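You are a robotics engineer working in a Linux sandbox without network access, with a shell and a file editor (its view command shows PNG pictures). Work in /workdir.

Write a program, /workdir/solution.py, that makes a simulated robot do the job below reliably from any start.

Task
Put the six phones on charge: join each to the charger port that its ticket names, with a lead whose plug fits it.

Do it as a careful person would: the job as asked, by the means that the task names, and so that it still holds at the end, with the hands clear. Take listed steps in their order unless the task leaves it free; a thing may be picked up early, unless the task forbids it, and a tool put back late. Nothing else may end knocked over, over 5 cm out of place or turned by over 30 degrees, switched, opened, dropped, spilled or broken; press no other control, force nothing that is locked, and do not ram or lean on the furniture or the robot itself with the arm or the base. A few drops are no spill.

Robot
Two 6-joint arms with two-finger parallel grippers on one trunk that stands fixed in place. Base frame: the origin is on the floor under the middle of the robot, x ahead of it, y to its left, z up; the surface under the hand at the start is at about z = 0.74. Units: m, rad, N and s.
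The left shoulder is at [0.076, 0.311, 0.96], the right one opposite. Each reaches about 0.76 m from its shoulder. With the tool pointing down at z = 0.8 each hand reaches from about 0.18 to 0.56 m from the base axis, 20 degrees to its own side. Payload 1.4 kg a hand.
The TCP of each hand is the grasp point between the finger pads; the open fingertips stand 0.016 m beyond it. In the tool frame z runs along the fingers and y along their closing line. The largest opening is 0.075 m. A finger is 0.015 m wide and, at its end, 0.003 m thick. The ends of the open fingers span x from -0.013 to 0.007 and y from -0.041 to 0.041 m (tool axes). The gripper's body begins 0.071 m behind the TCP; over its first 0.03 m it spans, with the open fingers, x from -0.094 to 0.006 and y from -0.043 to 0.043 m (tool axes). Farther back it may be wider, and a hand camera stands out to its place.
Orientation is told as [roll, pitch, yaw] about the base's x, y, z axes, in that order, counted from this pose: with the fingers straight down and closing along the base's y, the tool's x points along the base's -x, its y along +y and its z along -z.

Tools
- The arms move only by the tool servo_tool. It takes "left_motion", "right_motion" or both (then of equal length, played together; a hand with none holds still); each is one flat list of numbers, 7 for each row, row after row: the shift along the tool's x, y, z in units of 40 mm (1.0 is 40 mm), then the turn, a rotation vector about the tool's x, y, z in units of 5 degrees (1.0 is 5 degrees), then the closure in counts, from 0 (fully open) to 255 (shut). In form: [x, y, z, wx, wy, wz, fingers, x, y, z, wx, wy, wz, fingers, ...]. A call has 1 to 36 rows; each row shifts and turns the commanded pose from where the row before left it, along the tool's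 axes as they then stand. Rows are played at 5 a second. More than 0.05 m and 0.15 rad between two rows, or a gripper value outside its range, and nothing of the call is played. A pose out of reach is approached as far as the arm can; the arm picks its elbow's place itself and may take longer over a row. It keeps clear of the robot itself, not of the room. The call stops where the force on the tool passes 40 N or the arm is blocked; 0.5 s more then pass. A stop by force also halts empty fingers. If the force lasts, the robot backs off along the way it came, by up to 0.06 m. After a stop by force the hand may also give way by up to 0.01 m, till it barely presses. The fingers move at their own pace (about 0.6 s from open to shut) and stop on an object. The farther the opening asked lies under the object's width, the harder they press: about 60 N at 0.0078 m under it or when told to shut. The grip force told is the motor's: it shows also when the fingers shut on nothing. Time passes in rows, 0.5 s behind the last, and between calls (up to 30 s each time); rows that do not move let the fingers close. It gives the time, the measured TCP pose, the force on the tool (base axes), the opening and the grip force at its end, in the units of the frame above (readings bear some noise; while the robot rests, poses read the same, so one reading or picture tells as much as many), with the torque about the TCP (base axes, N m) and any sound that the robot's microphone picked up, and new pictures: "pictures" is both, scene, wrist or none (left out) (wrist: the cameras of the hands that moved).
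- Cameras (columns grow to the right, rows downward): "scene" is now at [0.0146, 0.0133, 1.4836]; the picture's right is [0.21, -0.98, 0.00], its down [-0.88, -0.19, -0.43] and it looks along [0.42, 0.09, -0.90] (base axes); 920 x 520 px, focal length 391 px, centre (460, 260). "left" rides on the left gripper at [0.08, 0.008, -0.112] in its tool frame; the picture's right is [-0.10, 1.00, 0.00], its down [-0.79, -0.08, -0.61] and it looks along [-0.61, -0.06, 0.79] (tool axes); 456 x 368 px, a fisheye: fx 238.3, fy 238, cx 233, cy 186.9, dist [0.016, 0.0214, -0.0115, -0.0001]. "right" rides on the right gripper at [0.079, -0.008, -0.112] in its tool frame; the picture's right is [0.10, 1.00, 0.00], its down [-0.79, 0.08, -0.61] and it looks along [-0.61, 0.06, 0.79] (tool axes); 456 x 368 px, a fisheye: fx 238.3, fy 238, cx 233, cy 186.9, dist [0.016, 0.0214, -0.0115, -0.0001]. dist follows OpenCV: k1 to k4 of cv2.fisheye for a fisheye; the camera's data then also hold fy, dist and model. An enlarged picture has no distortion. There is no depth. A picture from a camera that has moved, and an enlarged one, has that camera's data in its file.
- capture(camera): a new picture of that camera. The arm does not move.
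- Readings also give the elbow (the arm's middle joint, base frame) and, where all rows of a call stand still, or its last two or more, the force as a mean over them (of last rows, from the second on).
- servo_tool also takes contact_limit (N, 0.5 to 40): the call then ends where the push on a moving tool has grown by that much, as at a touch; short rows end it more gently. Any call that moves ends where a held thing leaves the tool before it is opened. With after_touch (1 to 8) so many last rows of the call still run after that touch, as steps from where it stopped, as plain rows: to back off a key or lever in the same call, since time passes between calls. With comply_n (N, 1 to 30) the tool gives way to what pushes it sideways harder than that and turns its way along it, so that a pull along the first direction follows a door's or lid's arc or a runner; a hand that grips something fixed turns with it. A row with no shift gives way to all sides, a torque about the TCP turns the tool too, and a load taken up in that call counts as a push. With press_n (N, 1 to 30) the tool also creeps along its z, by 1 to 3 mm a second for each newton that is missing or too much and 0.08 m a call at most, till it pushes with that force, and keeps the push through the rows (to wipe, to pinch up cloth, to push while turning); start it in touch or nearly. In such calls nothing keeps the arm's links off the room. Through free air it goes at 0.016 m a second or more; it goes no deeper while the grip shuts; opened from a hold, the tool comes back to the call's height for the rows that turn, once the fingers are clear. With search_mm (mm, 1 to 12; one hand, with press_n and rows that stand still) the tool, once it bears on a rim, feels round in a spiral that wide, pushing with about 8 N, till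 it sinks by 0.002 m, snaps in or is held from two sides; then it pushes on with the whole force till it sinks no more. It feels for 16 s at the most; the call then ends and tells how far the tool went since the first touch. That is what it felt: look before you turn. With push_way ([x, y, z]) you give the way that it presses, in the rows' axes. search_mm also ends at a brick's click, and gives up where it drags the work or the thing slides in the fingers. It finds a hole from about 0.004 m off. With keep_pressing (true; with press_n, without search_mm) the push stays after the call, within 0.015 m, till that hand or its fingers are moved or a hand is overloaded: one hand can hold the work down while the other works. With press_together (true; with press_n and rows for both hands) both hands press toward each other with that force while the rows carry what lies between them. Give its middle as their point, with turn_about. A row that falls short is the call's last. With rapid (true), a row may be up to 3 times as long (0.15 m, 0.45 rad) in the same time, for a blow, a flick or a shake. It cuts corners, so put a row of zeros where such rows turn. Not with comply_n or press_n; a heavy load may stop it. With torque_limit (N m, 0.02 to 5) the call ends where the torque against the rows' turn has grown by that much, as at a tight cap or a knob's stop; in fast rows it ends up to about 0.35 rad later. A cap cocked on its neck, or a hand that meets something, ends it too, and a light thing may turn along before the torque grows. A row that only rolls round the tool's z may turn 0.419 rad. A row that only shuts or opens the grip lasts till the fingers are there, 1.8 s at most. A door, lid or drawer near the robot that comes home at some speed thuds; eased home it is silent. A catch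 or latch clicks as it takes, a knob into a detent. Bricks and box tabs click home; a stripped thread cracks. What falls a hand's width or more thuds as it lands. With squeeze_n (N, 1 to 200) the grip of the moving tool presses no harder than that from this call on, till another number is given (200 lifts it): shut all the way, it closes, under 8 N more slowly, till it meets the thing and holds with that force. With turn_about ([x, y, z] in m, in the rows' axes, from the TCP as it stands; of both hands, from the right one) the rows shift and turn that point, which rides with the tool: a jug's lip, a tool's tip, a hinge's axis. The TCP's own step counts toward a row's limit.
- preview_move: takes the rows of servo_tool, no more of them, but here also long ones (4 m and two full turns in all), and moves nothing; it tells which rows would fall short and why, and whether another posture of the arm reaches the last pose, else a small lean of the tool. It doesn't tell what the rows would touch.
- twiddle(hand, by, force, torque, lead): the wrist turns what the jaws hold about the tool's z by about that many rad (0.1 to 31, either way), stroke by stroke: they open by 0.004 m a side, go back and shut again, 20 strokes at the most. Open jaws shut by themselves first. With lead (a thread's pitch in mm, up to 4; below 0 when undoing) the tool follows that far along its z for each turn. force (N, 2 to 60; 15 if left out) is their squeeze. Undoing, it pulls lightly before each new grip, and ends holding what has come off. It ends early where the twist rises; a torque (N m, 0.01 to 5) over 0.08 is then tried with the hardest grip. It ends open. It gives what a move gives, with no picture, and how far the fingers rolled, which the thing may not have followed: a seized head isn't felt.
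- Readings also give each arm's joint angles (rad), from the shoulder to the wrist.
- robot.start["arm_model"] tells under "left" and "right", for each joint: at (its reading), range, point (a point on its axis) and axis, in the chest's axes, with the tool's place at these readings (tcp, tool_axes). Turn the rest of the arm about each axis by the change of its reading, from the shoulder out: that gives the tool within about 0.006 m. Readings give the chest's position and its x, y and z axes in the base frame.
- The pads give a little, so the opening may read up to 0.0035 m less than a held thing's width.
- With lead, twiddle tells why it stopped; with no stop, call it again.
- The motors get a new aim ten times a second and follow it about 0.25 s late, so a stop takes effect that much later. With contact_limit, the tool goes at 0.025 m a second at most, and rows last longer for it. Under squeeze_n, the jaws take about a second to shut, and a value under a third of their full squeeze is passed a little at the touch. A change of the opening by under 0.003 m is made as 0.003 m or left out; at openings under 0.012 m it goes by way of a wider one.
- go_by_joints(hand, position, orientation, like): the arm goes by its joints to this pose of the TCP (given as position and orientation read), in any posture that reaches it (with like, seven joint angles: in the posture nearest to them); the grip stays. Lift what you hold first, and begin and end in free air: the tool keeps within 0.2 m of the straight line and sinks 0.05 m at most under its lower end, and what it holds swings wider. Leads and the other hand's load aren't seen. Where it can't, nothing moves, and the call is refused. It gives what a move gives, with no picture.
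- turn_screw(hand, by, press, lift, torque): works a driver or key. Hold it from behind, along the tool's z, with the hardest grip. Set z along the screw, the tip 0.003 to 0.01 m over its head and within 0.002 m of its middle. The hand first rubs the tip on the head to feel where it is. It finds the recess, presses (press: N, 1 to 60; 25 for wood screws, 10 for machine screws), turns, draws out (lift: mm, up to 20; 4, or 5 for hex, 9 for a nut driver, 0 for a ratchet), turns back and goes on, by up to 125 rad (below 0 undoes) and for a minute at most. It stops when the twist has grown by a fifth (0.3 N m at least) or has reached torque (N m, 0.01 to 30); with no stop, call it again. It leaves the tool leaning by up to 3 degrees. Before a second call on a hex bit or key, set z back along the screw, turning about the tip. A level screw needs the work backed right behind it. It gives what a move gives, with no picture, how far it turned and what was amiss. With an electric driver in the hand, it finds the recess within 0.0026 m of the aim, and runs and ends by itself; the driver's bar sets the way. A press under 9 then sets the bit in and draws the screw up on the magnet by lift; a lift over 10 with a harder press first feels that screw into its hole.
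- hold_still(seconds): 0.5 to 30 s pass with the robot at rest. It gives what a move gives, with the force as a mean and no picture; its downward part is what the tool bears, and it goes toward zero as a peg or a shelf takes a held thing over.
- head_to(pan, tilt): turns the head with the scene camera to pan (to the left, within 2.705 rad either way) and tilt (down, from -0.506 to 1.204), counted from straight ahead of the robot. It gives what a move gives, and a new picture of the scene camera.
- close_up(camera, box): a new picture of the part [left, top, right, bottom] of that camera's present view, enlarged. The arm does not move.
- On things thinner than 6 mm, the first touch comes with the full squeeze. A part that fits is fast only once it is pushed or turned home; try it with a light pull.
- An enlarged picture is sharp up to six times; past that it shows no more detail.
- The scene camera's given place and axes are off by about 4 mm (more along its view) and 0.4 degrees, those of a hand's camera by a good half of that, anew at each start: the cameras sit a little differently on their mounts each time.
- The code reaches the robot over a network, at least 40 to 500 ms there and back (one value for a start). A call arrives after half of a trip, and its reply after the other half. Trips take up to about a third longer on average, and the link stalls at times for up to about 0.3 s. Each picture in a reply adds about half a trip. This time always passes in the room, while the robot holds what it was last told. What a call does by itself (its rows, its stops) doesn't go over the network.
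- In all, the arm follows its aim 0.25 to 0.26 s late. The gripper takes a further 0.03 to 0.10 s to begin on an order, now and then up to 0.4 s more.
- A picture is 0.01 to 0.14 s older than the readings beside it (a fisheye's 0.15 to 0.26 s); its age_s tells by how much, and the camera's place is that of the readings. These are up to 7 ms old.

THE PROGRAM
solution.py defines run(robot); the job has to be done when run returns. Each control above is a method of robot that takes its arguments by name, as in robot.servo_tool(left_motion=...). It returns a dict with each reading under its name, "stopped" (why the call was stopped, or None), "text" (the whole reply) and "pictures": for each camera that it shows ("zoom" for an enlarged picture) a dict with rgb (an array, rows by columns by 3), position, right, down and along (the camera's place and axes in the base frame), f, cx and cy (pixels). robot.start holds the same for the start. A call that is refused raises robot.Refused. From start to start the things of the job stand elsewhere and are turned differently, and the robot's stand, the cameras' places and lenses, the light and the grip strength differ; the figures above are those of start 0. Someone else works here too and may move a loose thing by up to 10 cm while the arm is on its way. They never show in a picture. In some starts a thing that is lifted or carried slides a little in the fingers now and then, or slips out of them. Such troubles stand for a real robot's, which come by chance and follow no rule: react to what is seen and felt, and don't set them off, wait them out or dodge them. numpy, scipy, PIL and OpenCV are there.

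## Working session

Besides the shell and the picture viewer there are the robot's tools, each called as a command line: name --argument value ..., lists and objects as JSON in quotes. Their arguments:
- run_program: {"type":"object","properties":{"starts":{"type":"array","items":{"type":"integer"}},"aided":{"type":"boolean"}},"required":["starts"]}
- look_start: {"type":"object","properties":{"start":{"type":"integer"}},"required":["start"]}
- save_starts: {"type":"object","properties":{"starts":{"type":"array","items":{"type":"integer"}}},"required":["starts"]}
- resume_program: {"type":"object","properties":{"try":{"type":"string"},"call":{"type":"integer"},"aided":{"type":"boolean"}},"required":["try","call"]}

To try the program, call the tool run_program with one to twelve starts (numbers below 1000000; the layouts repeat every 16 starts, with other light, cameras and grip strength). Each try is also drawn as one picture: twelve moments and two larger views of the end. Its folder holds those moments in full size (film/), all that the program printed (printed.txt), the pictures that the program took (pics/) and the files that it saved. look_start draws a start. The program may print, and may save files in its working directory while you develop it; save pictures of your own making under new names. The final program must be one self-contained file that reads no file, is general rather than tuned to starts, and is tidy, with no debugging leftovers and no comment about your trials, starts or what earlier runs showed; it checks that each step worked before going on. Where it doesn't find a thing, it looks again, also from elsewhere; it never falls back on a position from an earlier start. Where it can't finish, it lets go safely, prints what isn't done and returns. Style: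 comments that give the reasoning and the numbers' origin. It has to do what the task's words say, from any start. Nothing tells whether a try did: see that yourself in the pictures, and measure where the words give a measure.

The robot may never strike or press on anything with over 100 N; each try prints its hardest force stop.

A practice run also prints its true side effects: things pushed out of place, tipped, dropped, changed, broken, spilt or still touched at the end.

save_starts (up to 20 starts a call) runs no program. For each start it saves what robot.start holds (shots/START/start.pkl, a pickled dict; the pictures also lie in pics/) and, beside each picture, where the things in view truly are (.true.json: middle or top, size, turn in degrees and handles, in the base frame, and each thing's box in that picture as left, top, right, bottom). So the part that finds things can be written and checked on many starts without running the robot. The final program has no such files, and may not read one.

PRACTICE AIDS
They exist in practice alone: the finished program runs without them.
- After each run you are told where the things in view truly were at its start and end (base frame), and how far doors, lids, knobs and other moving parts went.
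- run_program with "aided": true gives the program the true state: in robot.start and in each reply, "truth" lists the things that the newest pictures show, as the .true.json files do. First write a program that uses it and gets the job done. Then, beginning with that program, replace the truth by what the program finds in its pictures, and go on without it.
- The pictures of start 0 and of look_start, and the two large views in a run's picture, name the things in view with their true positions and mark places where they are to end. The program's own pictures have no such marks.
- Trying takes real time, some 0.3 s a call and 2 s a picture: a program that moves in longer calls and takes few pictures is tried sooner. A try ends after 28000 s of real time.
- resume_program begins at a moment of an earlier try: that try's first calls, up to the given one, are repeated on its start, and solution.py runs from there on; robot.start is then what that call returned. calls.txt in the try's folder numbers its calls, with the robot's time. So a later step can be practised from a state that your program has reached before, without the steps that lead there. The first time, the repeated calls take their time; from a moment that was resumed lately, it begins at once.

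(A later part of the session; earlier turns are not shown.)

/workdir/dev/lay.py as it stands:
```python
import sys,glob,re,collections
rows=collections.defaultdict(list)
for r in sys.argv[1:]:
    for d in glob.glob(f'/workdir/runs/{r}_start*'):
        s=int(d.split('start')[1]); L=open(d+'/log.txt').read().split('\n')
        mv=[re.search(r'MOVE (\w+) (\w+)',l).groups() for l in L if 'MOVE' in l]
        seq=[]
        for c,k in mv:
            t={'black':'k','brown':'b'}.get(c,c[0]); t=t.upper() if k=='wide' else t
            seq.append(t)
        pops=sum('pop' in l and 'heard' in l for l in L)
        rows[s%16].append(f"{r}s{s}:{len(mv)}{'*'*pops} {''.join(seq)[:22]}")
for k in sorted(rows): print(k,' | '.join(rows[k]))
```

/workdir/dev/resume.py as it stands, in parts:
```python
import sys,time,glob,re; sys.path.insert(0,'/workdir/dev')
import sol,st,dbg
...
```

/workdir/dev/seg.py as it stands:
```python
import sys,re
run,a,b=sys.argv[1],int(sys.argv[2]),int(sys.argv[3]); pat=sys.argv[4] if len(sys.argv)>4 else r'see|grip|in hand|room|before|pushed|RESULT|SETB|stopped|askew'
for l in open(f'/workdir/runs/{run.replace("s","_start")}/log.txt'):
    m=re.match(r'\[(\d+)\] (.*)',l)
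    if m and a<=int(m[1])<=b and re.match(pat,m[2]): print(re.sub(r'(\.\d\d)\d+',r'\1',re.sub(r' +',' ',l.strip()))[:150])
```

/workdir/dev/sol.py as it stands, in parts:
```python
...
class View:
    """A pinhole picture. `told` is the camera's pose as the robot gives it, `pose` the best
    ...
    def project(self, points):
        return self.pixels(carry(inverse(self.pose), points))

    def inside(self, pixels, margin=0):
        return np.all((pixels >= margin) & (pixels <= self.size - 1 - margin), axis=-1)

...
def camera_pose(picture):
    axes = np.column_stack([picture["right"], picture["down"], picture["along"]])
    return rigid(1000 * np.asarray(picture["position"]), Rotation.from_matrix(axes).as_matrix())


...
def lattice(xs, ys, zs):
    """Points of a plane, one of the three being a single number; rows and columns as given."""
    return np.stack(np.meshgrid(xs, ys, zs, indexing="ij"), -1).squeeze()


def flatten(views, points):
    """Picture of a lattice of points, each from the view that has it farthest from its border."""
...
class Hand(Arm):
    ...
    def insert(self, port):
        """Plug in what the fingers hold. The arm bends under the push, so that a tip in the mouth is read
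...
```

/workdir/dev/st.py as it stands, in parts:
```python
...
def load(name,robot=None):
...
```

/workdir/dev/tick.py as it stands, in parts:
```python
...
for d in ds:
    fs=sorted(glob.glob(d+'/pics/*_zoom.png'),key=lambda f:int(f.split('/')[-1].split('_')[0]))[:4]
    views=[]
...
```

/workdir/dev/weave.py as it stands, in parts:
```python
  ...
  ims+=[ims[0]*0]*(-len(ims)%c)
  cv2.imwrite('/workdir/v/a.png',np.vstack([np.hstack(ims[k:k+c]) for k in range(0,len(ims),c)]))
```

run_program --starts '[372,375,377,378,380,382,384,385,391,393,398,401]'

```text
start 372: the program ran to its end; ended at 879 s after 495 calls; force stops 0; side effects: none; picture: runs/069_start372/film.png
truly, at the start (base frame, m): white lead middle [0.309, -0.064, 0.742]; white wide plug middle [0.451, -0.047, 0.744], turned -92.0 degrees; white small plug middle [0.45, -0.089, 0.744], turned -92.0 degrees; black lead middle [0.337, 0.281, 0.742]; black wide plug middle [0.479, 0.293, 0.744], turned -94.0 degrees; black pin plug middle [0.481, 0.25, 0.744], turned -94.0 degrees; yellow lead middle [0.315, -0.32, 0.742]; yellow wide plug middle [0.453, -0.284, 0.744], turned -84.0 degrees; yellow small plug middle [0.458, -0.326, 0.744], turned -84.0 degrees; teal lead middle [0.362, 0.137, 0.742]; teal wide plug middle [0.483, 0.213, 0.744], turned -66.0 degrees; teal small plug middle [0.501, 0.175, 0.744], turned -66.0 degrees; pink lead middle [0.294, 0.036, 0.742]; pink wide plug middle [0.434, 0.066, 0.744], turned -87.0 degrees; pink small plug middle [0.437, 0.024, 0.744], turned -87.0 degrees; brown lead middle [0.372, -0.169, 0.742]
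truly, at the end (base frame, m): white lead middle [0.406, -0.018, 0.752]; white wide plug middle [0.531, 0.105, 0.772], turned -90.0 degrees; white small plug middle [0.531, -0.146, 0.772], turned -90.0 degrees; black lead middle [0.435, 0.14, 0.754]; black wide plug middle [0.53, 0.003, 0.772], turned -91.0 degrees; black pin plug middle [0.535, 0.271, 0.772], turned -89.0 degrees; yellow lead middle [0.399, -0.13, 0.752]; yellow wide plug middle [0.531, -0.031, 0.772], turned -90.0 degrees; yellow small plug middle [0.532, -0.234, 0.772], turned -90.0 degrees; teal lead middle [0.439, 0.207, 0.756]; teal wide plug middle [0.53, 0.071, 0.772], turned -90.0 degrees; teal small plug middle [0.531, 0.359, 0.772], turned -89.0 degrees; pink lead middle [0.424, 0.06, 0.752]; pink wide plug middle [0.53, -0.065, 0.772], turned -90.0 degrees; pink small plug middle [0.531, 0.186, 0.772], turned -90.0 degrees; brown lead middle [0.43, -0.141, 0.753]
T 800

start 375: the program ran to its end; ended at 746 s after 499 calls; force stops 0; side effects: none; picture: runs/069_start375/film.png
truly, at the start (base frame, m): white lead middle [0.324, 0.064, 0.744]; white wide plug middle [0.455, 0.006, 0.744], turned -122.0 degrees; white small plug middle [0.433, -0.029, 0.744], turned -123.0 degrees; black lead middle [0.297, 0.249, 0.742]; black wide plug middle [0.414, 0.332, 0.744], turned -63.0 degrees; black pin plug middle [0.437, 0.297, 0.744], turned -63.0 degrees; yellow lead middle [0.317, -0.173, 0.743]; yellow wide plug middle [0.458, -0.207, 0.744], turned -112.0 degrees; yellow small plug middle [0.437, -0.247, 0.744], turned -108.0 degrees; teal lead middle [0.367, 0.109, 0.743]; teal wide plug middle [0.487, 0.187, 0.744], turned -67.0 degrees; teal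 small plug middle [0.505, 0.15, 0.744], turned -67.0 degrees; pink lead middle [0.311, 0.1, 0.745]; pink wide plug middle [0.447, 0.146, 0.744], turned -79.0 degrees; pink small plug middle [0.454, 0.104, 0.744], turned -78.0 degrees; brown lead middle [0.304, -0.196, 0.743]
truly, at the end (base frame, m): white lead middle [0.447, -0.008, 0.758]; white wide plug middle [0.531, 0.105, 0.772], turned -90.0 degrees; white small plug middle [0.531, -0.145, 0.772], turned -90.0 degrees; black lead middle [0.424, 0.131, 0.756]; black wide plug middle [0.53, 0.003, 0.772], turned -90.0 degrees; black pin plug middle [0.535, 0.272, 0.772], turned -90.0 degrees; yellow lead middle [0.4, -0.134, 0.751]; yellow wide plug middle [0.531, -0.031, 0.772], turned -90.0 degrees; yellow small plug middle [0.531, -0.234, 0.772], turned -90.0 degrees; teal lead middle [0.467, 0.171, 0.754]; teal wide plug middle [0.531, 0.071, 0.772], turned -90.0 degrees; teal small plug middle [0.531, 0.359, 0.772], turned -89.0 degrees; pink lead middle [0.435, 0.057, 0.758]; pink wide plug middle [0.53, -0.065, 0.772], turned -90.0 degrees; pink small plug middle [0.531, 0.186, 0.771], turned -90.0 degrees; brown lead middle [0.43, -0.142, 0.753]
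T 791

start 377: the program ran to its end; ended at 1038 s after 673 calls; force stops 1, the hardest at 40 N; side effects: none; picture: runs/069_start377/film.png
truly, at the start (base frame, m): white lead middle [0.313, -0.098, 0.743]; white wide plug middle [0.433, -0.012, 0.744], turned -61.0 degrees; white small plug middle [0.448, -0.06, 0.744], turned -63.0 degrees; black lead middle [0.365, 0.314, 0.742]; black wide plug middle [0.492, 0.289, 0.744], turned -89.0 degrees; black pin plug middle [0.498, 0.247, 0.744], turned -89.0 degrees; yellow lead middle [0.369, -0.37, 0.742]; yellow wide plug middle [0.486, -0.287, 0.744], turned -63.0 degrees; yellow small plug middle [0.505, -0.325, 0.744], turned -63.0 degrees; teal lead middle [0.301, 0.261, 0.742]; teal wide plug middle [0.443, 0.248, 0.744], turned -104.0 degrees; teal small plug middle [0.434, 0.207, 0.744], turned -104.0 degrees; pink lead middle [0.345, 0.031, 0.742]; pink wide plug middle [0.454, 0.122, 0.744], turned -59.0 degrees; pink small plug middle [0.478, 0.087, 0.744], turned -59.0 degrees; brown lead middle [0.339, -0.085, 0.743]
truly, at the end (base frame, m): white lead middle [0.417, -0.045, 0.752]; white wide plug middle [0.531, 0.105, 0.772], turned -90.0 degrees; white small plug middle [0.531, -0.146, 0.772], turned -90.0 degrees; black lead middle [0.444, 0.14, 0.757]; black wide plug middle [0.531, 0.003, 0.772], turned -90.0 degrees; black pin plug middle [0.535, 0.271, 0.772], turned -89.0 degrees; yellow lead middle [0.422, -0.14, 0.755]; yellow wide plug middle [0.531, -0.031, 0.772], turned -90.0 degrees; yellow small plug middle [0.531, -0.234, 0.772], turned -90.0 degrees; teal lead middle [0.429, 0.211, 0.753]; teal wide plug middle [0.53, 0.071, 0.772], turned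 -90.0 degrees; teal small plug middle [0.531, 0.359, 0.772], turned -89.0 degrees; pink lead middle [0.421, 0.064, 0.753]; pink wide plug middle [0.53, -0.065, 0.772], turned -90.0 degrees; pink small plug middle [0.531, 0.186, 0.771], turned -90.0 degrees; brown lead middle [0.435, -0.128, 0.754]
T 1073

start 378: the program ran to its end; ended at 843 s after 592 calls; force stops 0; side effects: none; picture: runs/069_start378/film.png
truly, at the start (base frame, m): white lead middle [0.346, 0.031, 0.743]; white wide plug middle [0.493, 0.008, 0.744], turned -97.0 degrees; white small plug middle [0.471, -0.022, 0.744], turned -103.0 degrees; black lead middle [0.35, 0.378, 0.742]; black wide plug middle [0.482, 0.322, 0.744], turned -121.0 degrees; black pin plug middle [0.464, 0.284, 0.744], turned -121.0 degrees; yellow lead middle [0.373, -0.31, 0.742]; yellow wide plug middle [0.505, -0.253, 0.744], turned -75.0 degrees; yellow small plug middle [0.516, -0.294, 0.744], turned -75.0 degrees; teal lead middle [0.278, 0.238, 0.742]; teal wide plug middle [0.412, 0.188, 0.744], turned -119.0 degrees; teal small plug middle [0.392, 0.151, 0.744], turned -119.0 degrees; pink lead middle [0.354, 0.07, 0.743]; pink wide plug middle [0.495, 0.093, 0.744], turned -89.0 degrees; pink small plug middle [0.497, 0.052, 0.744], turned -92.0 degrees; brown lead middle [0.356, -0.227, 0.742]
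truly, at the end (base frame, m): white lead middle [0.408, -0.015, 0.751]; white wide plug middle [0.53, 0.105, 0.772], turned -90.0 degrees; white small plug middle [0.531, -0.146, 0.772], turned -90.0 degrees; black lead middle [0.429, 0.135, 0.752]; black wide plug middle [0.53, 0.003, 0.772], turned -90.0 degrees; black pin plug middle [0.535, 0.272, 0.772], turned -90.0 degrees; yellow lead middle [0.401, -0.146, 0.751]; yellow wide plug middle [0.531, -0.031, 0.772], turned -90.0 degrees; yellow small plug middle [0.531, -0.234, 0.772], turned -90.0 degrees; teal lead middle [0.437, 0.213, 0.754]; teal wide plug middle [0.531, 0.071, 0.772], turned -90.0 degrees; teal small plug middle [0.532, 0.359, 0.771], turned -90.0 degrees; pink lead middle [0.43, 0.061, 0.753]; pink wide plug middle [0.53, -0.065, 0.772], turned -90.0 degrees; pink small plug middle [0.532, 0.186, 0.772], turned -90.0 degrees; brown lead middle [0.429, -0.143, 0.755]
T 891

start 380: the program ran to its end; ended at 821 s after 541 calls; force stops 0; side effects: none; picture: runs/069_start380/film.png
truly, at the start (base frame, m): white lead middle [0.379, -0.156, 0.743]; white wide plug middle [0.505, -0.099, 0.744], turned -72.0 degrees; white small plug middle [0.519, -0.139, 0.744], turned -72.0 degrees; black lead middle [0.33, 0.277, 0.742]; black wide plug middle [0.461, 0.33, 0.744], turned -77.0 degrees; black pin plug middle [0.478, 0.292, 0.744], turned -76.0 degrees; yellow lead middle [0.368, -0.276, 0.742]; yellow wide plug middle [0.487, -0.196, 0.744], turned -65.0 degrees; yellow small plug middle [0.506, -0.234, 0.744], turned -65.0 degrees; teal lead middle [0.335, 0.224, 0.743]; teal wide plug middle [0.477, 0.209, 0.744], turned -104.0 degrees; teal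 small plug middle [0.468, 0.168, 0.744], turned -105.0 degrees; pink lead middle [0.344, 0.103, 0.742]; pink wide plug middle [0.486, 0.116, 0.744], turned -93.0 degrees; pink small plug middle [0.485, 0.074, 0.744], turned -93.0 degrees; brown lead middle [0.293, -0.069, 0.742]
truly, at the end (base frame, m): white lead middle [0.405, -0.016, 0.752]; white wide plug middle [0.531, 0.105, 0.772], turned -90.0 degrees; white small plug middle [0.531, -0.146, 0.772], turned -90.0 degrees; black lead middle [0.419, 0.15, 0.759]; black wide plug middle [0.53, 0.003, 0.772], turned -91.0 degrees; black pin plug middle [0.535, 0.271, 0.772], turned -90.0 degrees; yellow lead middle [0.4, -0.131, 0.75]; yellow wide plug middle [0.53, -0.031, 0.772], turned -90.0 degrees; yellow small plug middle [0.531, -0.234, 0.771], turned -90.0 degrees; teal lead middle [0.435, 0.216, 0.755]; teal wide plug middle [0.531, 0.071, 0.772], turned -90.0 degrees; teal small plug middle [0.531, 0.36, 0.772], turned -90.0 degrees; pink lead middle [0.423, 0.06, 0.751]; pink wide plug middle [0.53, -0.065, 0.772], turned -90.0 degrees; pink small plug middle [0.531, 0.186, 0.772], turned -90.0 degrees; brown lead middle [0.43, -0.143, 0.755]
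T 817

start 382: the program ran to its end; ended at 821 s after 582 calls; force stops 0; side effects: none; picture: runs/069_start382/film.png
truly, at the start (base frame, m): white lead middle [0.277, -0.007, 0.742]; white wide plug middle [0.417, 0.018, 0.744], turned -88.0 degrees; white small plug middle [0.42, -0.024, 0.744], turned -88.0 degrees; black lead middle [0.276, 0.271, 0.743]; black wide plug middle [0.409, 0.336, 0.744], turned -76.0 degrees; black pin plug middle [0.415, 0.294, 0.744], turned -70.0 degrees; yellow lead middle [0.328, -0.378, 0.742]; yellow wide plug middle [0.428, -0.276, 0.744], turned -53.0 degrees; yellow small plug middle [0.454, -0.309, 0.744], turned -53.0 degrees; teal lead middle [0.31, 0.264, 0.743]; teal wide plug middle [0.435, 0.197, 0.744], turned -123.0 degrees; teal small plug middle [0.411, 0.162, 0.744], turned -128.0 degrees; pink lead middle [0.361, 0.067, 0.742]; pink wide plug middle [0.5, 0.038, 0.744], turned -110.0 degrees; pink small plug middle [0.486, -0.002, 0.744], turned -110.0 degrees; brown lead middle [0.312, -0.179, 0.742]
truly, at the end (base frame, m): white lead middle [0.406, -0.02, 0.751]; white wide plug middle [0.53, 0.105, 0.772], turned -90.0 degrees; white small plug middle [0.531, -0.146, 0.772], turned -90.0 degrees; black lead middle [0.455, 0.137, 0.766]; black wide plug middle [0.53, 0.003, 0.772], turned -91.0 degrees; black pin plug middle [0.535, 0.271, 0.78], turned -88.0 degrees; yellow lead middle [0.399, -0.129, 0.753]; yellow wide plug middle [0.531, -0.031, 0.772], turned -90.0 degrees; yellow small plug middle [0.531, -0.234, 0.772], turned -90.0 degrees; teal lead middle [0.464, 0.192, 0.765]; teal wide plug middle [0.53, 0.071, 0.772], turned -90.0 degrees; teal small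 plug middle [0.531, 0.359, 0.772], turned -88.0 degrees; pink lead middle [0.424, 0.064, 0.751]; pink wide plug middle [0.53, -0.065, 0.772], turned -91.0 degrees; pink small plug middle [0.531, 0.185, 0.772], turned -90.0 degrees; brown lead middle [0.431, -0.141, 0.753]
T 865

start 384: the program ran to its end; ended at 774 s after 507 calls; force stops 0; side effects: none; picture: runs/069_start384/film.png
truly, at the start (base frame, m): white lead middle [0.346, -0.005, 0.742]; white wide plug middle [0.488, -0.022, 0.744], turned -105.0 degrees; white small plug middle [0.478, -0.062, 0.744], turned -105.0 degrees; black lead middle [0.37, 0.342, 0.742]; black wide plug middle [0.514, 0.342, 0.744], turned -98.0 degrees; black pin plug middle [0.511, 0.3, 0.744], turned -98.0 degrees; yellow lead middle [0.37, -0.192, 0.742]; yellow wide plug middle [0.514, -0.171, 0.744], turned -112.0 degrees; yellow small plug middle [0.499, -0.21, 0.744], turned -112.0 degrees; teal lead middle [0.333, 0.289, 0.743]; teal wide plug middle [0.468, 0.248, 0.744], turned -110.0 degrees; teal small plug middle [0.455, 0.208, 0.744], turned -117.0 degrees; pink lead middle [0.301, 0.136, 0.742]; pink wide plug middle [0.433, 0.081, 0.744], turned -121.0 degrees; pink small plug middle [0.412, 0.044, 0.744], turned -121.0 degrees; brown lead middle [0.275, -0.083, 0.742]
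truly, at the end (base frame, m): white lead middle [0.407, -0.018, 0.75]; white wide plug middle [0.531, 0.105, 0.772], turned -90.0 degrees; white small plug middle [0.531, -0.146, 0.772], turned -90.0 degrees; black lead middle [0.43, 0.136, 0.752]; black wide plug middle [0.53, 0.003, 0.772], turned -90.0 degrees; black pin plug middle [0.535, 0.272, 0.772], turned -90.0 degrees; yellow lead middle [0.402, -0.152, 0.751]; yellow wide plug middle [0.53, -0.031, 0.772], turned -90.0 degrees; yellow small plug middle [0.531, -0.234, 0.772], turned -90.0 degrees; teal lead middle [0.432, 0.215, 0.754]; teal wide plug middle [0.531, 0.071, 0.772], turned -90.0 degrees; teal small plug middle [0.531, 0.36, 0.772], turned -90.0 degrees; pink lead middle [0.423, 0.058, 0.753]; pink wide plug middle [0.53, -0.065, 0.772], turned -90.0 degrees; pink small plug middle [0.531, 0.186, 0.772], turned -90.0 degrees; brown lead middle [0.43, -0.142, 0.754]
T 765

start 385: the program ran to its end; ended at 725 s after 515 calls; force stops 0; side effects: none; picture: runs/069_start385/film.png
truly, at the start (base frame, m): white lead middle [0.309, 0.044, 0.742]; white wide plug middle [0.45, 0.021, 0.744], turned -108.0 degrees; white small plug middle [0.438, -0.019, 0.744], turned -108.0 degrees; black lead middle [0.308, 0.218, 0.742]; black wide plug middle [0.422, 0.305, 0.745], turned -64.0 degrees; black pin plug middle [0.446, 0.27, 0.744], turned -62.0 degrees; yellow lead middle [0.32, -0.236, 0.743]; yellow wide plug middle [0.461, -0.241, 0.744], turned -98.0 degrees; yellow small plug middle [0.458, -0.283, 0.744], turned -100.0 degrees; teal lead middle [0.297, 0.246, 0.743]; teal wide plug middle [0.438, 0.21, 0.745], turned -115.0 degrees; teal small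 plug middle [0.417, 0.169, 0.744], turned -111.0 degrees; pink lead middle [0.365, 0.107, 0.743]; pink wide plug middle [0.494, 0.176, 0.744], turned -94.0 degrees; pink small plug middle [0.492, 0.134, 0.744], turned -94.0 degrees; brown lead middle [0.295, -0.193, 0.742]
truly, at the end (base frame, m): white lead middle [0.406, -0.023, 0.751]; white wide plug middle [0.53, 0.105, 0.772], turned -89.0 degrees; white small plug middle [0.531, -0.146, 0.772], turned -90.0 degrees; black lead middle [0.418, 0.137, 0.76]; black wide plug middle [0.53, 0.003, 0.772], turned -90.0 degrees; black pin plug middle [0.535, 0.272, 0.772], turned 86.0 degrees; yellow lead middle [0.404, -0.136, 0.752]; yellow wide plug middle [0.531, -0.031, 0.772], turned -90.0 degrees; yellow small plug middle [0.531, -0.234, 0.772], turned -90.0 degrees; teal lead middle [0.428, 0.218, 0.755]; teal wide plug middle [0.531, 0.071, 0.772], turned -90.0 degrees; teal small plug middle [0.531, 0.36, 0.772], turned -89.0 degrees; pink lead middle [0.426, 0.056, 0.753]; pink wide plug middle [0.53, -0.065, 0.772], turned -90.0 degrees; pink small plug middle [0.531, 0.186, 0.772], turned -90.0 degrees; brown lead middle [0.429, -0.141, 0.756]
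T 764

start 391: the program ran to its end; ended at 821 s after 515 calls; force stops 0; side effects: none; picture: runs/069_start391/film.png
truly, at the start (base frame, m): white lead middle [0.324, 0.064, 0.744]; white wide plug middle [0.455, 0.006, 0.744], turned -122.0 degrees; white small plug middle [0.433, -0.029, 0.744], turned -123.0 degrees; black lead middle [0.297, 0.249, 0.742]; black wide plug middle [0.414, 0.332, 0.744], turned -63.0 degrees; black pin plug middle [0.437, 0.297, 0.744], turned -63.0 degrees; yellow lead middle [0.317, -0.172, 0.743]; yellow wide plug middle [0.458, -0.207, 0.744], turned -112.0 degrees; yellow small plug middle [0.437, -0.247, 0.744], turned -108.0 degrees; teal lead middle [0.367, 0.109, 0.743]; teal wide plug middle [0.487, 0.187, 0.744], turned -67.0 degrees; teal small plug middle [0.505, 0.15, 0.744], turned -67.0 degrees; pink lead middle [0.311, 0.1, 0.745]; pink wide plug middle [0.447, 0.146, 0.744], turned -79.0 degrees; pink small plug middle [0.454, 0.104, 0.744], turned -78.0 degrees; brown lead middle [0.304, -0.196, 0.743]
truly, at the end (base frame, m): white lead middle [0.416, 0.011, 0.751]; white wide plug middle [0.53, 0.105, 0.772], turned -90.0 degrees; white small plug middle [0.531, -0.145, 0.772], turned -90.0 degrees; black lead middle [0.425, 0.14, 0.754]; black wide plug middle [0.53, 0.003, 0.771], turned -90.0 degrees; black pin plug middle [0.535, 0.272, 0.772], turned -90.0 degrees; yellow lead middle [0.399, -0.133, 0.752]; yellow wide plug middle [0.531, -0.031, 0.772], turned -90.0 degrees; yellow small plug middle [0.531, -0.234, 0.772], turned -90.0 degrees; teal lead middle [0.441, 0.192, 0.755]; teal wide plug middle [0.53, 0.071, 0.772], turned -91.0 degrees; teal small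 plug middle [0.531, 0.359, 0.772], turned -89.0 degrees; pink lead middle [0.426, 0.056, 0.753]; pink wide plug middle [0.53, -0.065, 0.772], turned -91.0 degrees; pink small plug middle [0.531, 0.186, 0.772], turned -90.0 degrees; brown lead middle [0.429, -0.142, 0.755]
T 851

start 393: the program ran to its end; ended at 849 s after 567 calls; force stops 0; side effects: none; picture: runs/069_start393/film.png
truly, at the start (base frame, m): white lead middle [0.313, -0.098, 0.743]; white wide plug middle [0.433, -0.012, 0.744], turned -61.0 degrees; white small plug middle [0.448, -0.06, 0.744], turned -63.0 degrees; black lead middle [0.365, 0.314, 0.742]; black wide plug middle [0.492, 0.289, 0.744], turned -89.0 degrees; black pin plug middle [0.498, 0.247, 0.744], turned -89.0 degrees; yellow lead middle [0.369, -0.37, 0.742]; yellow wide plug middle [0.486, -0.287, 0.744], turned -63.0 degrees; yellow small plug middle [0.505, -0.325, 0.744], turned -63.0 degrees; teal lead middle [0.301, 0.261, 0.742]; teal wide plug middle [0.443, 0.248, 0.744], turned -104.0 degrees; teal small plug middle [0.434, 0.207, 0.744], turned -104.0 degrees; pink lead middle [0.345, 0.031, 0.742]; pink wide plug middle [0.454, 0.122, 0.744], turned -59.0 degrees; pink small plug middle [0.478, 0.087, 0.744], turned -59.0 degrees; brown lead middle [0.339, -0.085, 0.743]
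truly, at the end (base frame, m): white lead middle [0.418, -0.044, 0.752]; white wide plug middle [0.531, 0.105, 0.772], turned -90.0 degrees; white small plug middle [0.531, -0.146, 0.772], turned -90.0 degrees; black lead middle [0.441, 0.143, 0.754]; black wide plug middle [0.53, 0.003, 0.772], turned -90.0 degrees; black pin plug middle [0.535, 0.272, 0.772], turned -90.0 degrees; yellow lead middle [0.423, -0.14, 0.755]; yellow wide plug middle [0.531, -0.031, 0.772], turned -90.0 degrees; yellow small plug middle [0.531, -0.234, 0.772], turned -90.0 degrees; teal lead middle [0.428, 0.211, 0.753]; teal wide plug middle [0.53, 0.071, 0.772], turned -90.0 degrees; teal small plug middle [0.531, 0.36, 0.772], turned -89.0 degrees; pink lead middle [0.423, 0.061, 0.752]; pink wide plug middle [0.53, -0.065, 0.772], turned -90.0 degrees; pink small plug middle [0.532, 0.185, 0.771], turned -90.0 degrees; brown lead middle [0.433, -0.129, 0.754]
T 875

start 398: the program ran to its end; ended at 887 s after 623 calls; force stops 0; side effects: none; picture: runs/069_start398/film.png
truly, at the start (base frame, m): white lead middle [0.277, -0.007, 0.742]; white wide plug middle [0.417, 0.018, 0.744], turned -88.0 degrees; white small plug middle [0.42, -0.024, 0.744], turned -88.0 degrees; black lead middle [0.276, 0.271, 0.743]; black wide plug middle [0.409, 0.336, 0.744], turned -76.0 degrees; black pin plug middle [0.415, 0.294, 0.744], turned -70.0 degrees; yellow lead middle [0.328, -0.378, 0.742]; yellow wide plug middle [0.428, -0.276, 0.744], turned -53.0 degrees; yellow small plug middle [0.454, -0.309, 0.744], turned -53.0 degrees; teal lead middle [0.31, 0.264, 0.743]; teal wide plug middle [0.435, 0.197, 0.744], turned -123.0 degrees; teal small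 plug middle [0.411, 0.162, 0.744], turned -128.0 degrees; pink lead middle [0.361, 0.067, 0.742]; pink wide plug middle [0.5, 0.038, 0.744], turned -110.0 degrees; pink small plug middle [0.486, -0.002, 0.744], turned -110.0 degrees; brown lead middle [0.312, -0.179, 0.742]
truly, at the end (base frame, m): white lead middle [0.406, -0.022, 0.751]; white wide plug middle [0.531, 0.105, 0.772], turned -90.0 degrees; white small plug middle [0.531, -0.146, 0.772], turned -90.0 degrees; black lead middle [0.455, 0.139, 0.764]; black wide plug middle [0.53, 0.003, 0.772], turned -90.0 degrees; black pin plug middle [0.535, 0.272, 0.772], turned -90.0 degrees; yellow lead middle [0.399, -0.13, 0.753]; yellow wide plug middle [0.53, -0.031, 0.772], turned -89.0 degrees; yellow small plug middle [0.531, -0.234, 0.772], turned -90.0 degrees; teal lead middle [0.464, 0.193, 0.763]; teal wide plug middle [0.531, 0.071, 0.772], turned -90.0 degrees; teal small plug middle [0.531, 0.359, 0.772], turned -89.0 degrees; pink lead middle [0.423, 0.064, 0.751]; pink wide plug middle [0.53, -0.065, 0.772], turned -90.0 degrees; pink small plug middle [0.532, 0.186, 0.772], turned -90.0 degrees; brown lead middle [0.43, -0.141, 0.753]
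T 950

start 401: the program ran to its end; ended at 1055 s after 705 calls; force stops 0; side effects: none; picture: runs/069_start401/film.png
truly, at the start (base frame, m): white lead middle [0.309, 0.044, 0.742]; white wide plug middle [0.45, 0.021, 0.744], turned -108.0 degrees; white small plug middle [0.438, -0.019, 0.744], turned -108.0 degrees; black lead middle [0.308, 0.218, 0.742]; black wide plug middle [0.422, 0.305, 0.745], turned -64.0 degrees; black pin plug middle [0.446, 0.27, 0.744], turned -62.0 degrees; yellow lead middle [0.32, -0.236, 0.743]; yellow wide plug middle [0.461, -0.241, 0.744], turned -98.0 degrees; yellow small plug middle [0.458, -0.283, 0.744], turned -100.0 degrees; teal lead middle [0.297, 0.246, 0.743]; teal wide plug middle [0.438, 0.21, 0.745], turned -115.0 degrees; teal small plug middle [0.417, 0.169, 0.744], turned -111.0 degrees; pink lead middle [0.365, 0.107, 0.743]; pink wide plug middle [0.494, 0.176, 0.744], turned -94.0 degrees; pink small plug middle [0.492, 0.134, 0.744], turned -94.0 degrees; brown lead middle [0.295, -0.193, 0.742]
truly, at the end (base frame, m): white lead middle [0.406, -0.023, 0.751]; white wide plug middle [0.531, 0.105, 0.772], turned -90.0 degrees; white small plug middle [0.531, -0.146, 0.772], turned -90.0 degrees; black lead middle [0.428, 0.139, 0.757]; black wide plug middle [0.53, 0.003, 0.772], turned -91.0 degrees; black pin plug middle [0.535, 0.272, 0.772], turned -90.0 degrees; yellow lead middle [0.403, -0.136, 0.752]; yellow wide plug middle [0.53, -0.031, 0.772], turned -91.0 degrees; yellow small plug middle [0.531, -0.234, 0.772], turned -90.0 degrees; teal lead middle [0.429, 0.216, 0.755]; teal wide plug middle [0.531, 0.071, 0.772], turned -90.0 degrees; teal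 small plug middle [0.531, 0.36, 0.772], turned -90.0 degrees; pink lead middle [0.428, 0.057, 0.753]; pink wide plug middle [0.53, -0.065, 0.772], turned -91.0 degrees; pink small plug middle [0.532, 0.186, 0.772], turned -90.0 degrees; brown lead middle [0.429, -0.142, 0.757]
T 1009
```

```bash
cd /workdir && python3 dev/lay.py 069 | cut -c1-200; grep -h "DONE" runs/069*/log.txt | tr '\n' ' '; grep -n "phone 2" runs/069_start382/log.txt | cut -c1-150 | head -30; cat > /tmp/z.py <<'EOF'
import sys,glob,cv2,json,numpy as np
sys.path.insert(0,'/workdir/dev')
import sol
d='/workdir/runs/069_start382'
fs=sorted(glob.glob(d+'/pics/*_zoom.png'),key=lambda f:int(f.split('/')[-1].split('_')[0]))
ims=[]
for f in fs:
    j=json.load(open(f[:-3]+'json')); j=j.get('camera',j)
    if j['position'][2]<1.3: continue
    j['rgb']=cv2.imread(f); v=sol.View(j)
    if not v.inside(v.project(np.array([530,272,775.])),20): continue
    im=sol.flatten([v],sol.lattice(np.arange(580,400,-.7),np.arange(380,170,-.7),775)); im=(255*(im/255)**.7).astype(np.uint8)
    cv2.putText(im,f.split('/')[-1].split('_')[0],(5,im.shape[0]-8),0,.7,(0,255,255),2); ims.append(im)
ims=ims[-12:]
ims+=[ims[0]*0]*(-len(ims)%6)
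cv2.imwrite('/workdir/v/a.png',np.vstack([np.hstack(ims[k:k+6]) for k in range(0,len(ims),6)]))
EOF
python3 /tmp/z.py
```

```text
0 069s384:12 WBYywbPpKtTk
1 069s385:13 WwPpYBybtTKKk | 069s401:21 WwPpYBybtTKKKKKKkkkKK
4 069s372:12 tTPpWBwYbyKk
7 069s375:12 WwBYybtPTpKk | 069s391:13 WwktTTPpKBYyb
9 069s393:16 pWybwBBwPYTtKkkk | 069s377:19 pWybwBBBwPYTtKkkkkk
10 069s378:13 wpPWKTttkYybB
12 069s380:14 PtpTWWwbBBYykK
14 069s382:15 PpwWWWBYbytTKKk | 069s398:16 PpwWWWWWBYbytTKk
[495] DONE 12 [499] DONE 12 [673] DONE 12 [592] DONE 12 [541] DONE 12 [582] DONE 12 [507] DONE 12 [515] DONE 12 [515] DONE 12 [567] DONE 12 [623] DONE 12 [705] DONE 12 7:[11] {'black': 'phone 2 from the left', 'white': 'phone 4 from the left', 'teal': 'phone 1 from the left', 'pink': 'phone 3 from the left', 'brown':
411:[543] MOVE black pin plug [-97. 240.] 110 phone 2 from the left ['l'] q1.29 land 12 slide 0 room 7  HOLD0/-14
448:[582] at phone 2 from the left black pin plug 0.17 x 3.3 a 8.4
```

View /workdir/v/a.png

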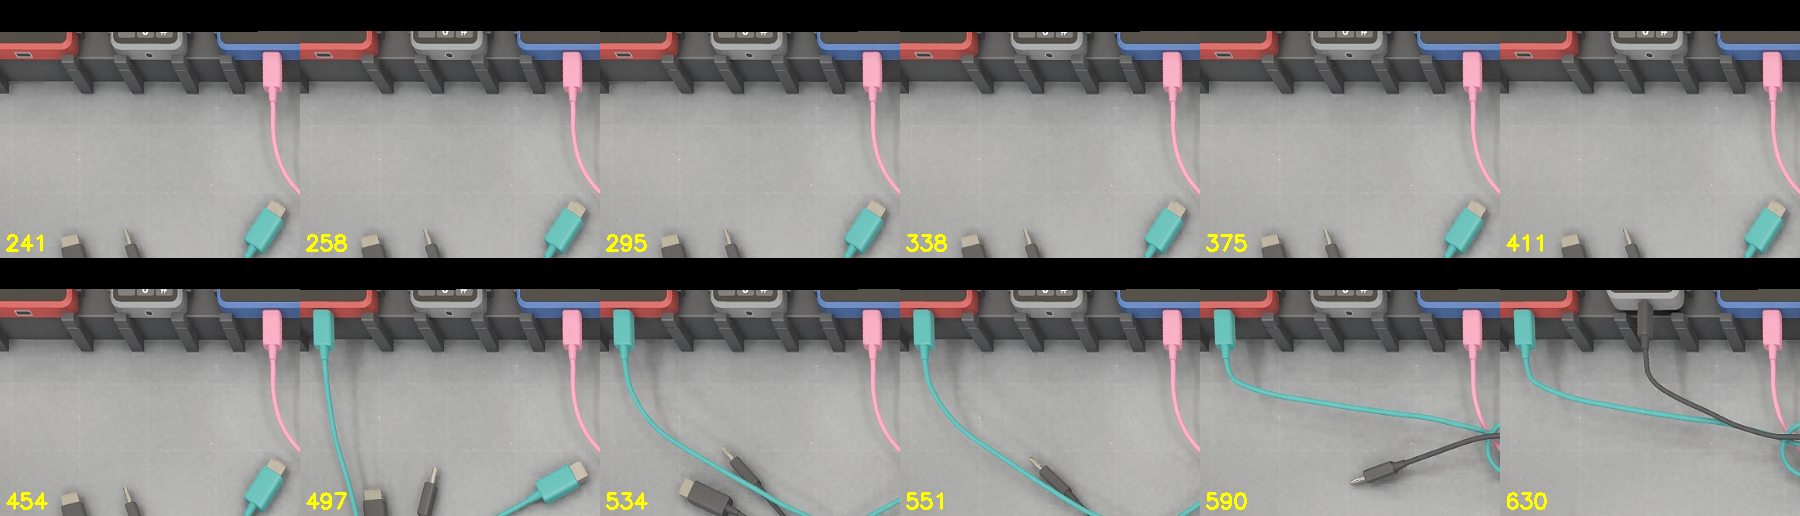

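```bash
cd /workdir && sed -n 411,450p runs/069_start382/log.txt | grep -v "] at " | cut -c1-170; python3 - <<'EOF'
import cv2,numpy as np,glob,sys
sys.path.insert(0,'dev')
import rec
L=rec.load('runs/069_start382')
for n in range(562,579):
    name,kw,r=L[n]
    if 'left_position' in r: print(n,name,len(kw.get('left_motion',[]))//7,np.round(np.array(r['left_position'])*1000,1),np.round(np.degrees(r['left_orientation']),0),r['left_force'],r['left_grip_width'],r['left_grasp_force'],r['stopped'],r.get('heard'))
fs=sorted(glob.glob('runs/069_start382/film/*')); print(fs[-3:])
EOF
```

```text
[543] MOVE black pin plug [-97. 240.] 110 phone 2 from the left ['l'] q1.29 land 12 slide 0 room 7  HOLD0/-14
[546] locate left at [-99. 247.  52.] n 101 share 1.00 d [ 0.34  1.14 -0.09] [ 0.01 -0.09  0.13] sig [1.43 1.03 0.91]
[547] see black pin plug share 0.80 [-0.22 -0.48 -0.59 -2.36 -0.43 -5.93] first 0.80
[549] see black pin plug share 0.62 [ 0.13  0.26 -0.63 -2.21 -0.04  3.36] first 0.62
[552] see black pin plug share 0.66 [ 0.64  0.71 -0.38 -1.65  0.54 -1.1 ] first 0.66
[554] down [ 0.12 -0.41  1.67  0.06  0.06 -0.2 ] z -1.5649207066704562
[555] grip 7.4 59.9
[556] in hand share 0.71 [ 5.6  -0.59 -3.04 55.58 10.61 -5.26] first 0.22
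[556] strange [0. 0.]
[558] in hand share 0.86 [ -1.04   0.15   0.33 -23.25  -0.31  -1.04] first 0.59
[558] strange [0.]
[562] in hand share 0.94 [ -1.14   0.21   0.43 -24.33  -0.49  -0.97] first 0.56
[562] room 17.221858425420265 tilt 35.81392048560446 roll -0.03768150159452073 True
[564] locate left at [-50. 251.  41.] n 72 share 1.00 d [ 0.2  -1.27  0.31] [-0.04 -0.1  -0.16] sig [1.24 1.06 1.13]
[566] locate left at [-43. 253.  38.] n 25 share 0.69 d [ 0.16 -0.47  0.16] [-0.01 -0.04 -0.06] sig [1.1  0.67 1.07]
[566] before [-5.72  0.75 -2.79]
[568] scrub 2.5 -2.6 [8.03 2.57 4.88] [3.5 0.8 0. ]
[569] pushed 21.0 0 [ 8.72 -1.66 -1.84]
[570] stopped: stopped in row 19 (left hand): the arm was blocked; the commanded pose is now the measured one
[570] pushed 22.0 3 [20.44  0.97  3.94]
[571] stopped: stopped in row 11 (left hand): the arm was blocked; the commanded pose is now the measured one
[571] pushed 23.0 5 [20.21  0.58  5.46]
[572] heard snap
[572] stopped: stopped in row 11 (left hand): the arm was blocked; the commanded pose is now the measured one
[572] pushed 24.0 7 [22.3   0.65  8.13]
[572] RESULT black pin plug rock 7 [22.3   0.65  8.13] True
[582] DONE 12
563 servo_tool 11 [490.2 272.1 782.5] [ -3. -36.   2.] [-3.5, -0.4, 1.9] 0.0074 59.9 None None
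565 servo_tool 8 [497.4 274.3 779.3] [ -3. -36.   2.] [-4.3, -0.3, 1.9] 0.0074 60.2 None None
567 servo_tool 4 [500.  273.1 778.4] [ -3. -36.   2.] [-3.7, 0.1, 1.5] 0.0074 59.9 None None
568 servo_tool 7 [511.2 276.  786.4] [ -2. -38.   2.] [-5.0, -0.5, 0.1] 0.0074 60.2 None None
569 servo_tool 14 [512.4 271.7 781.3] [ -2. -35.   1.] [-5.5, 0.2, 0.6] 0.0074 60.3 None None
570 servo_tool 29 [523.5 274.2 784.4] [ -2. -40.   1.] [-2.3, -0.8, -2.5] 0.0074 59.6 stopped in row 19 (left hand): the arm was blocked; the commanded pose is now the measured one None
571 servo_tool 29 [523.3 272.8 786. ] [ -2. -39.   2.] [-2.5, 0.3, -1.8] 0.0074 60.2 stopped in row 11 (left hand): the arm was blocked; the commanded pose is now the measured one None
572 servo_tool 29 [525.2 272.8 787.9] [ -3. -41.   4.] [-3.5, 0.3, -2.4] 0.0074 59.9 stopped in row 11 (left hand): the arm was blocked; the commanded pose is now the measured one snap
573 servo_tool 1 [523.6 272.4 788.1] [ -3. -39.   3.] [-3.0, -1.3, -0.9] 0.0074 59.5 None None
574 servo_tool 2 [526.  271.3 790.1] [ -4. -39.   3.] [-2.9, 0.1, 0.1] 0.0134 0.1 None None
575 servo_tool 7 [525.6 270.5 823. ] [ -4. -38.   3.] [0.6, -0.2, -3.1] 0.0134 0.1 None None
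576 servo_tool 1 [523.3 270.7 858.7] [ -4. -40.   3.] [-1.2, -0.8, -1.3] 0.0134 0.0 None None
577 servo_tool 2 [519.5 270.8 858.4] [ -4. -39.   3.] [0.7, -0.6, -1.4] 0.0404 0.1 None None
578 go_by_joints 0 [264.  509.5 992.7] [ 3. -3.  3.] [-0.7, -1.2, -1.9] 0.0404 0.1 None None
['runs/069_start382/film/09_637s.png', 'runs/069_start382/film/10_708s.png', 'runs/069_start382/film/11_821s.png']
```

View /workdir/runs/069_start382/film.png

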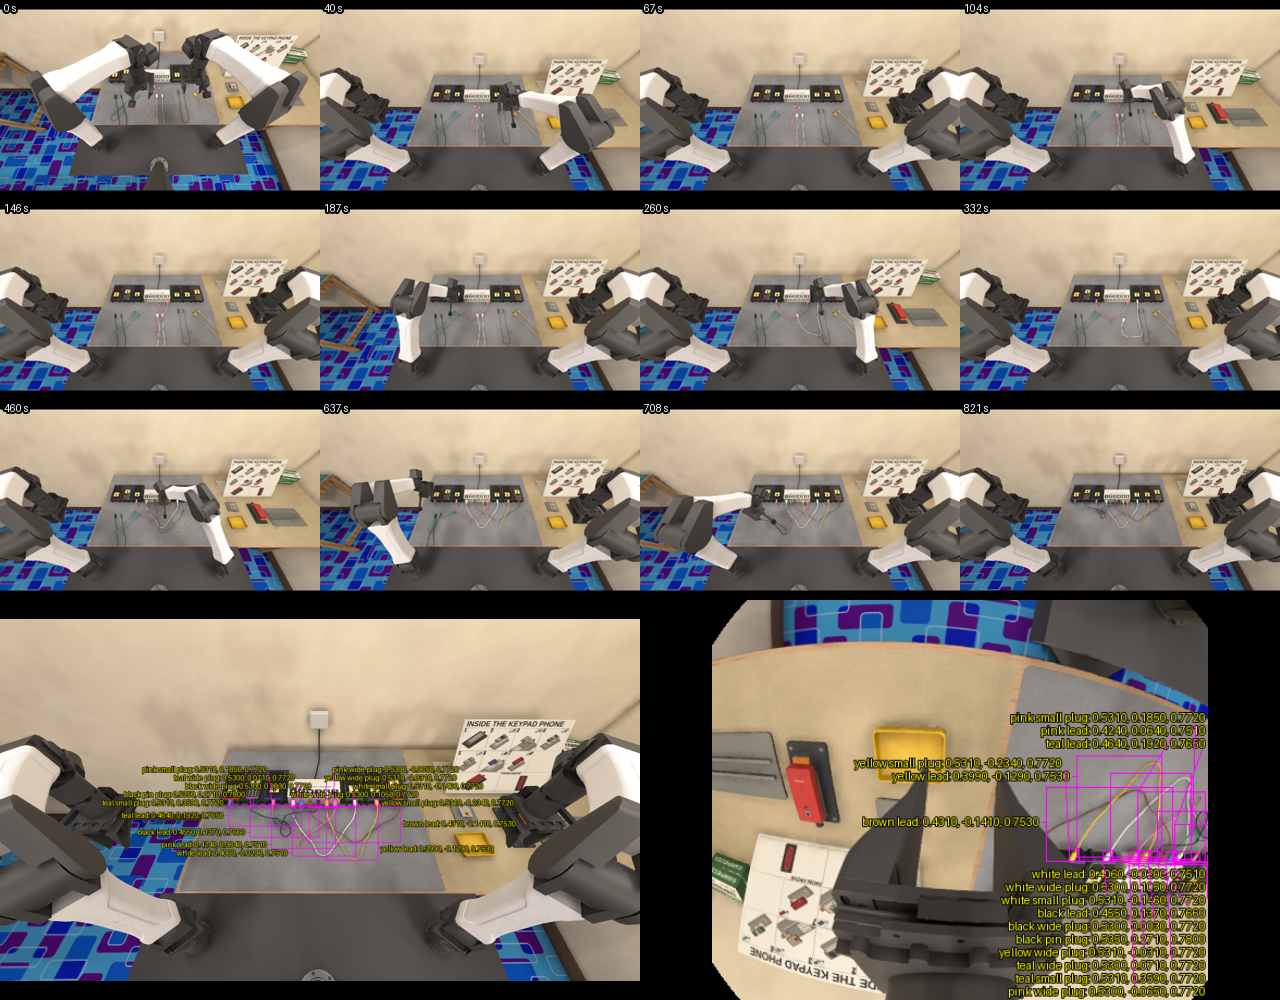

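```bash
cd /workdir && python3 - <<'EOF'
import glob,re,numpy as np,collections
D=collections.defaultdict(list); hi=[]
for f in sorted(glob.glob('runs/0[56]*/log.txt')):
    for l in open(f):
        m=re.match(r'\[(\d+)\] RESULT (\w+) (\w+) plug rock (\d) \[(.*)\] True',l)
        if m:
            t=np.array(m[5].split(),float); D[m[3],m[4]].append(t)
            if t[2]>5 and m[3]!='wide': hi.append((f[5:-8],m[1],m[2],m[3],m[4],t.tolist()))
for k in sorted(D):
    a=np.array(D[k]); print(k,len(a),'x',np.percentile(a[:,0],[0,50,100]).round(1),'z',np.percentile(a[:,2],[0,5,50,95,99,100]).round(1))
for h in hi: print(h)
EOF
grep -n "def push" -A32 src/g_hand.py | cut -c1-200
```

```text
('pin', '0') 122 x [12.7 14.9 18.4] z [-0.4  0.1  1.2  2.7  3.9  4.2]
('pin', '3') 18 x [14.1 16.5 20.5] z [2.4 2.6 3.3 4.2 4.3 4.3]
('pin', '5') 2 x [19.  19.3 19.6] z [4.9 4.9 5.1 5.3 5.4 5.4]
('pin', '7') 2 x [22.3 22.6 22.8] z [8.1 8.1 8.2 8.3 8.3 8.3]
('small', '0') 288 x [3.9 7.1 8.8] z [-1.7 -0.6  0.8  2.3  2.9  3.2]
('small', '3') 1 x [7.5 7.5 7.5] z [1.2 1.2 1.2 1.2 1.2 1.2]
('wide', '0') 422 x [ 8.2 10.3 12.2] z [-1.9 -0.8  0.1  1.1  1.6  2.6]
('wide', '3') 18 x [ 9.8 11.4 13. ] z [0.2 0.3 1.5 3.1 3.7 3.8]
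('069_start380', '330', 'brown', 'pin', '5', [19.01, 0.85, 5.36])
('069_start382', '572', 'black', 'pin', '7', [22.3, 0.65, 8.13])
('069_start398', '613', 'black', 'pin', '7', [22.83, -0.57, 8.33])
337:    def push(self, port, depth, force, rock=0):
338-        """Push along a port, or pull, and ease off again, all in one call: a pause under load counts as blocked.
339-        Meanwhile the plug may be rocked about the mouth by some degrees, which frees a tip that is wedged."""
340-        phases = np.pad(np.arange(16 if rock else 1) * np.pi / 4, (7, 3))
341-        shares = np.r_[np.linspace(1 / 6, 1, 7), np.ones(len(phases) - 10), 0.7, 0.35, 0.05]
342-        turns = rock * DEG * (np.outer(-np.sin(phases), Y) + np.outer(np.sin(phases / 2) / 2, Z))
343-        goals = [swung(self.at_port(port, depth), port.place, motion(np.r_[0, 0, 0, turn])) for turn in turns]
344-        self.lean(goals, np.outer(force * shares, X))
345-        DBG('pushed', force, rock, self.tip(port))
346-
347-    def drive_home(self, port, rocks):
348-        """Push till the port's catch snaps, which is the proof that the plug is fast, or till it
349-        shows that the tip is not in the mouth. Returns whether it snapped."""
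350-        self.heard["snap"] = 0
351-        for count, rock in enumerate(rocks):
352-            if np.abs(self.tip(port)[1:]).max() > 8:  # it has slid off; a tip in the mouth is read within 6.5 mm
353-                break
354-            self.push(port, self.plug.shape.tip - 2, HOME + count, rock)
355-            if self.heard["snap"] or self.tip(port)[0] < 3.5:
356-                break
357-        DBG('RESULT', self.plug, 'rock', rock, self.tip(port), bool(self.heard["snap"]))
358-        return bool(self.heard["snap"])
359-
360-    def back_out(self, port):
361-        """Draw the tip straight out: rising with it still in would lift a phone out of its cradle."""
362-        for pull in (3, 6, 10, 15):
363-            if self.tip(port)[0] > 3.5:
364-                self.push(port, -2, -pull, 3)
365-        self.move(self.at_port(port, -15, 0, -1), speed=8)
366-
367-    def present(self, port):
368-        """Hold the plug up short of its port, and check that it sits so that the hand can take it home."""
369-        shape = self.plug.shape
```

```bash
cd /workdir && python3 dev/seg.py 069s398 575 615 'MOVE|SETBACK|see |grip|NOTE|hand|RESULT|pushed|scrub|room' | cut -c1-150; python3 - <<'EOF'
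import cv2,numpy as np,glob
rows=[]
for d,lo,hi in (('069_start382',547,566),('069_start398',585,606)):
    fs=[f for f in sorted(glob.glob(f'runs/{d}/ov/*')) if lo<=int(f.split('/')[-1][:4])<=hi and ('held' in f or 'seen' in f)][-5:]
    ims=[]
    for f in fs:
        i=cv2.imread(f); i=(255*(i/255)**.6).astype(np.uint8); i=cv2.resize(i,(360,360)); cv2.putText(i,f.split('/')[-1][:-4],(5,350),0,.6,(0,255,255),2); ims.append(i)
    ims+=[ims[0]*0]*(5-len(ims)); rows.append(np.hstack(ims))
cv2.imwrite('v/a.png',np.vstack(rows))
EOF
```

```text
[584] MOVE black pin plug [-89. 234.] 110 phone 2 from the left ['l'] q1.12 land 12 slide 0 room 7 HOLD0/-14
[588] see black pin plug share 0.72 [-0.16 -0.69 -0.36 -1.32 -0.44 -9.04] first 0.72
[590] see black pin plug share 0.58 [-0.16 0.78 -0.94 -2.57 -0.19 4.33] first 0.58
[593] see black pin plug share 0.54 [ 0.44 -0.39 -0.13 -1.28 0.01 -1.35] first 0.54
[596] grip 7.4 60.0
[603] room 16.57 tilt 38.82 roll -0.11 True
[609] scrub 2.5 -2.6 [8.97 3.05 5.84] [3.5 0.8 0. ]
[610] pushed 21.0 0 [ 8.17 -0.46 -1.61]
[611] pushed 22.0 3 [9.23 2.06 1.9 ]
[612] pushed 23.0 5 [21.04 -0.9 3.29]
[613] pushed 24.0 7 [22.83 -0.57 8.33]
[613] RESULT black pin plug rock 7 [22.83 -0.57 8.33] True
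```

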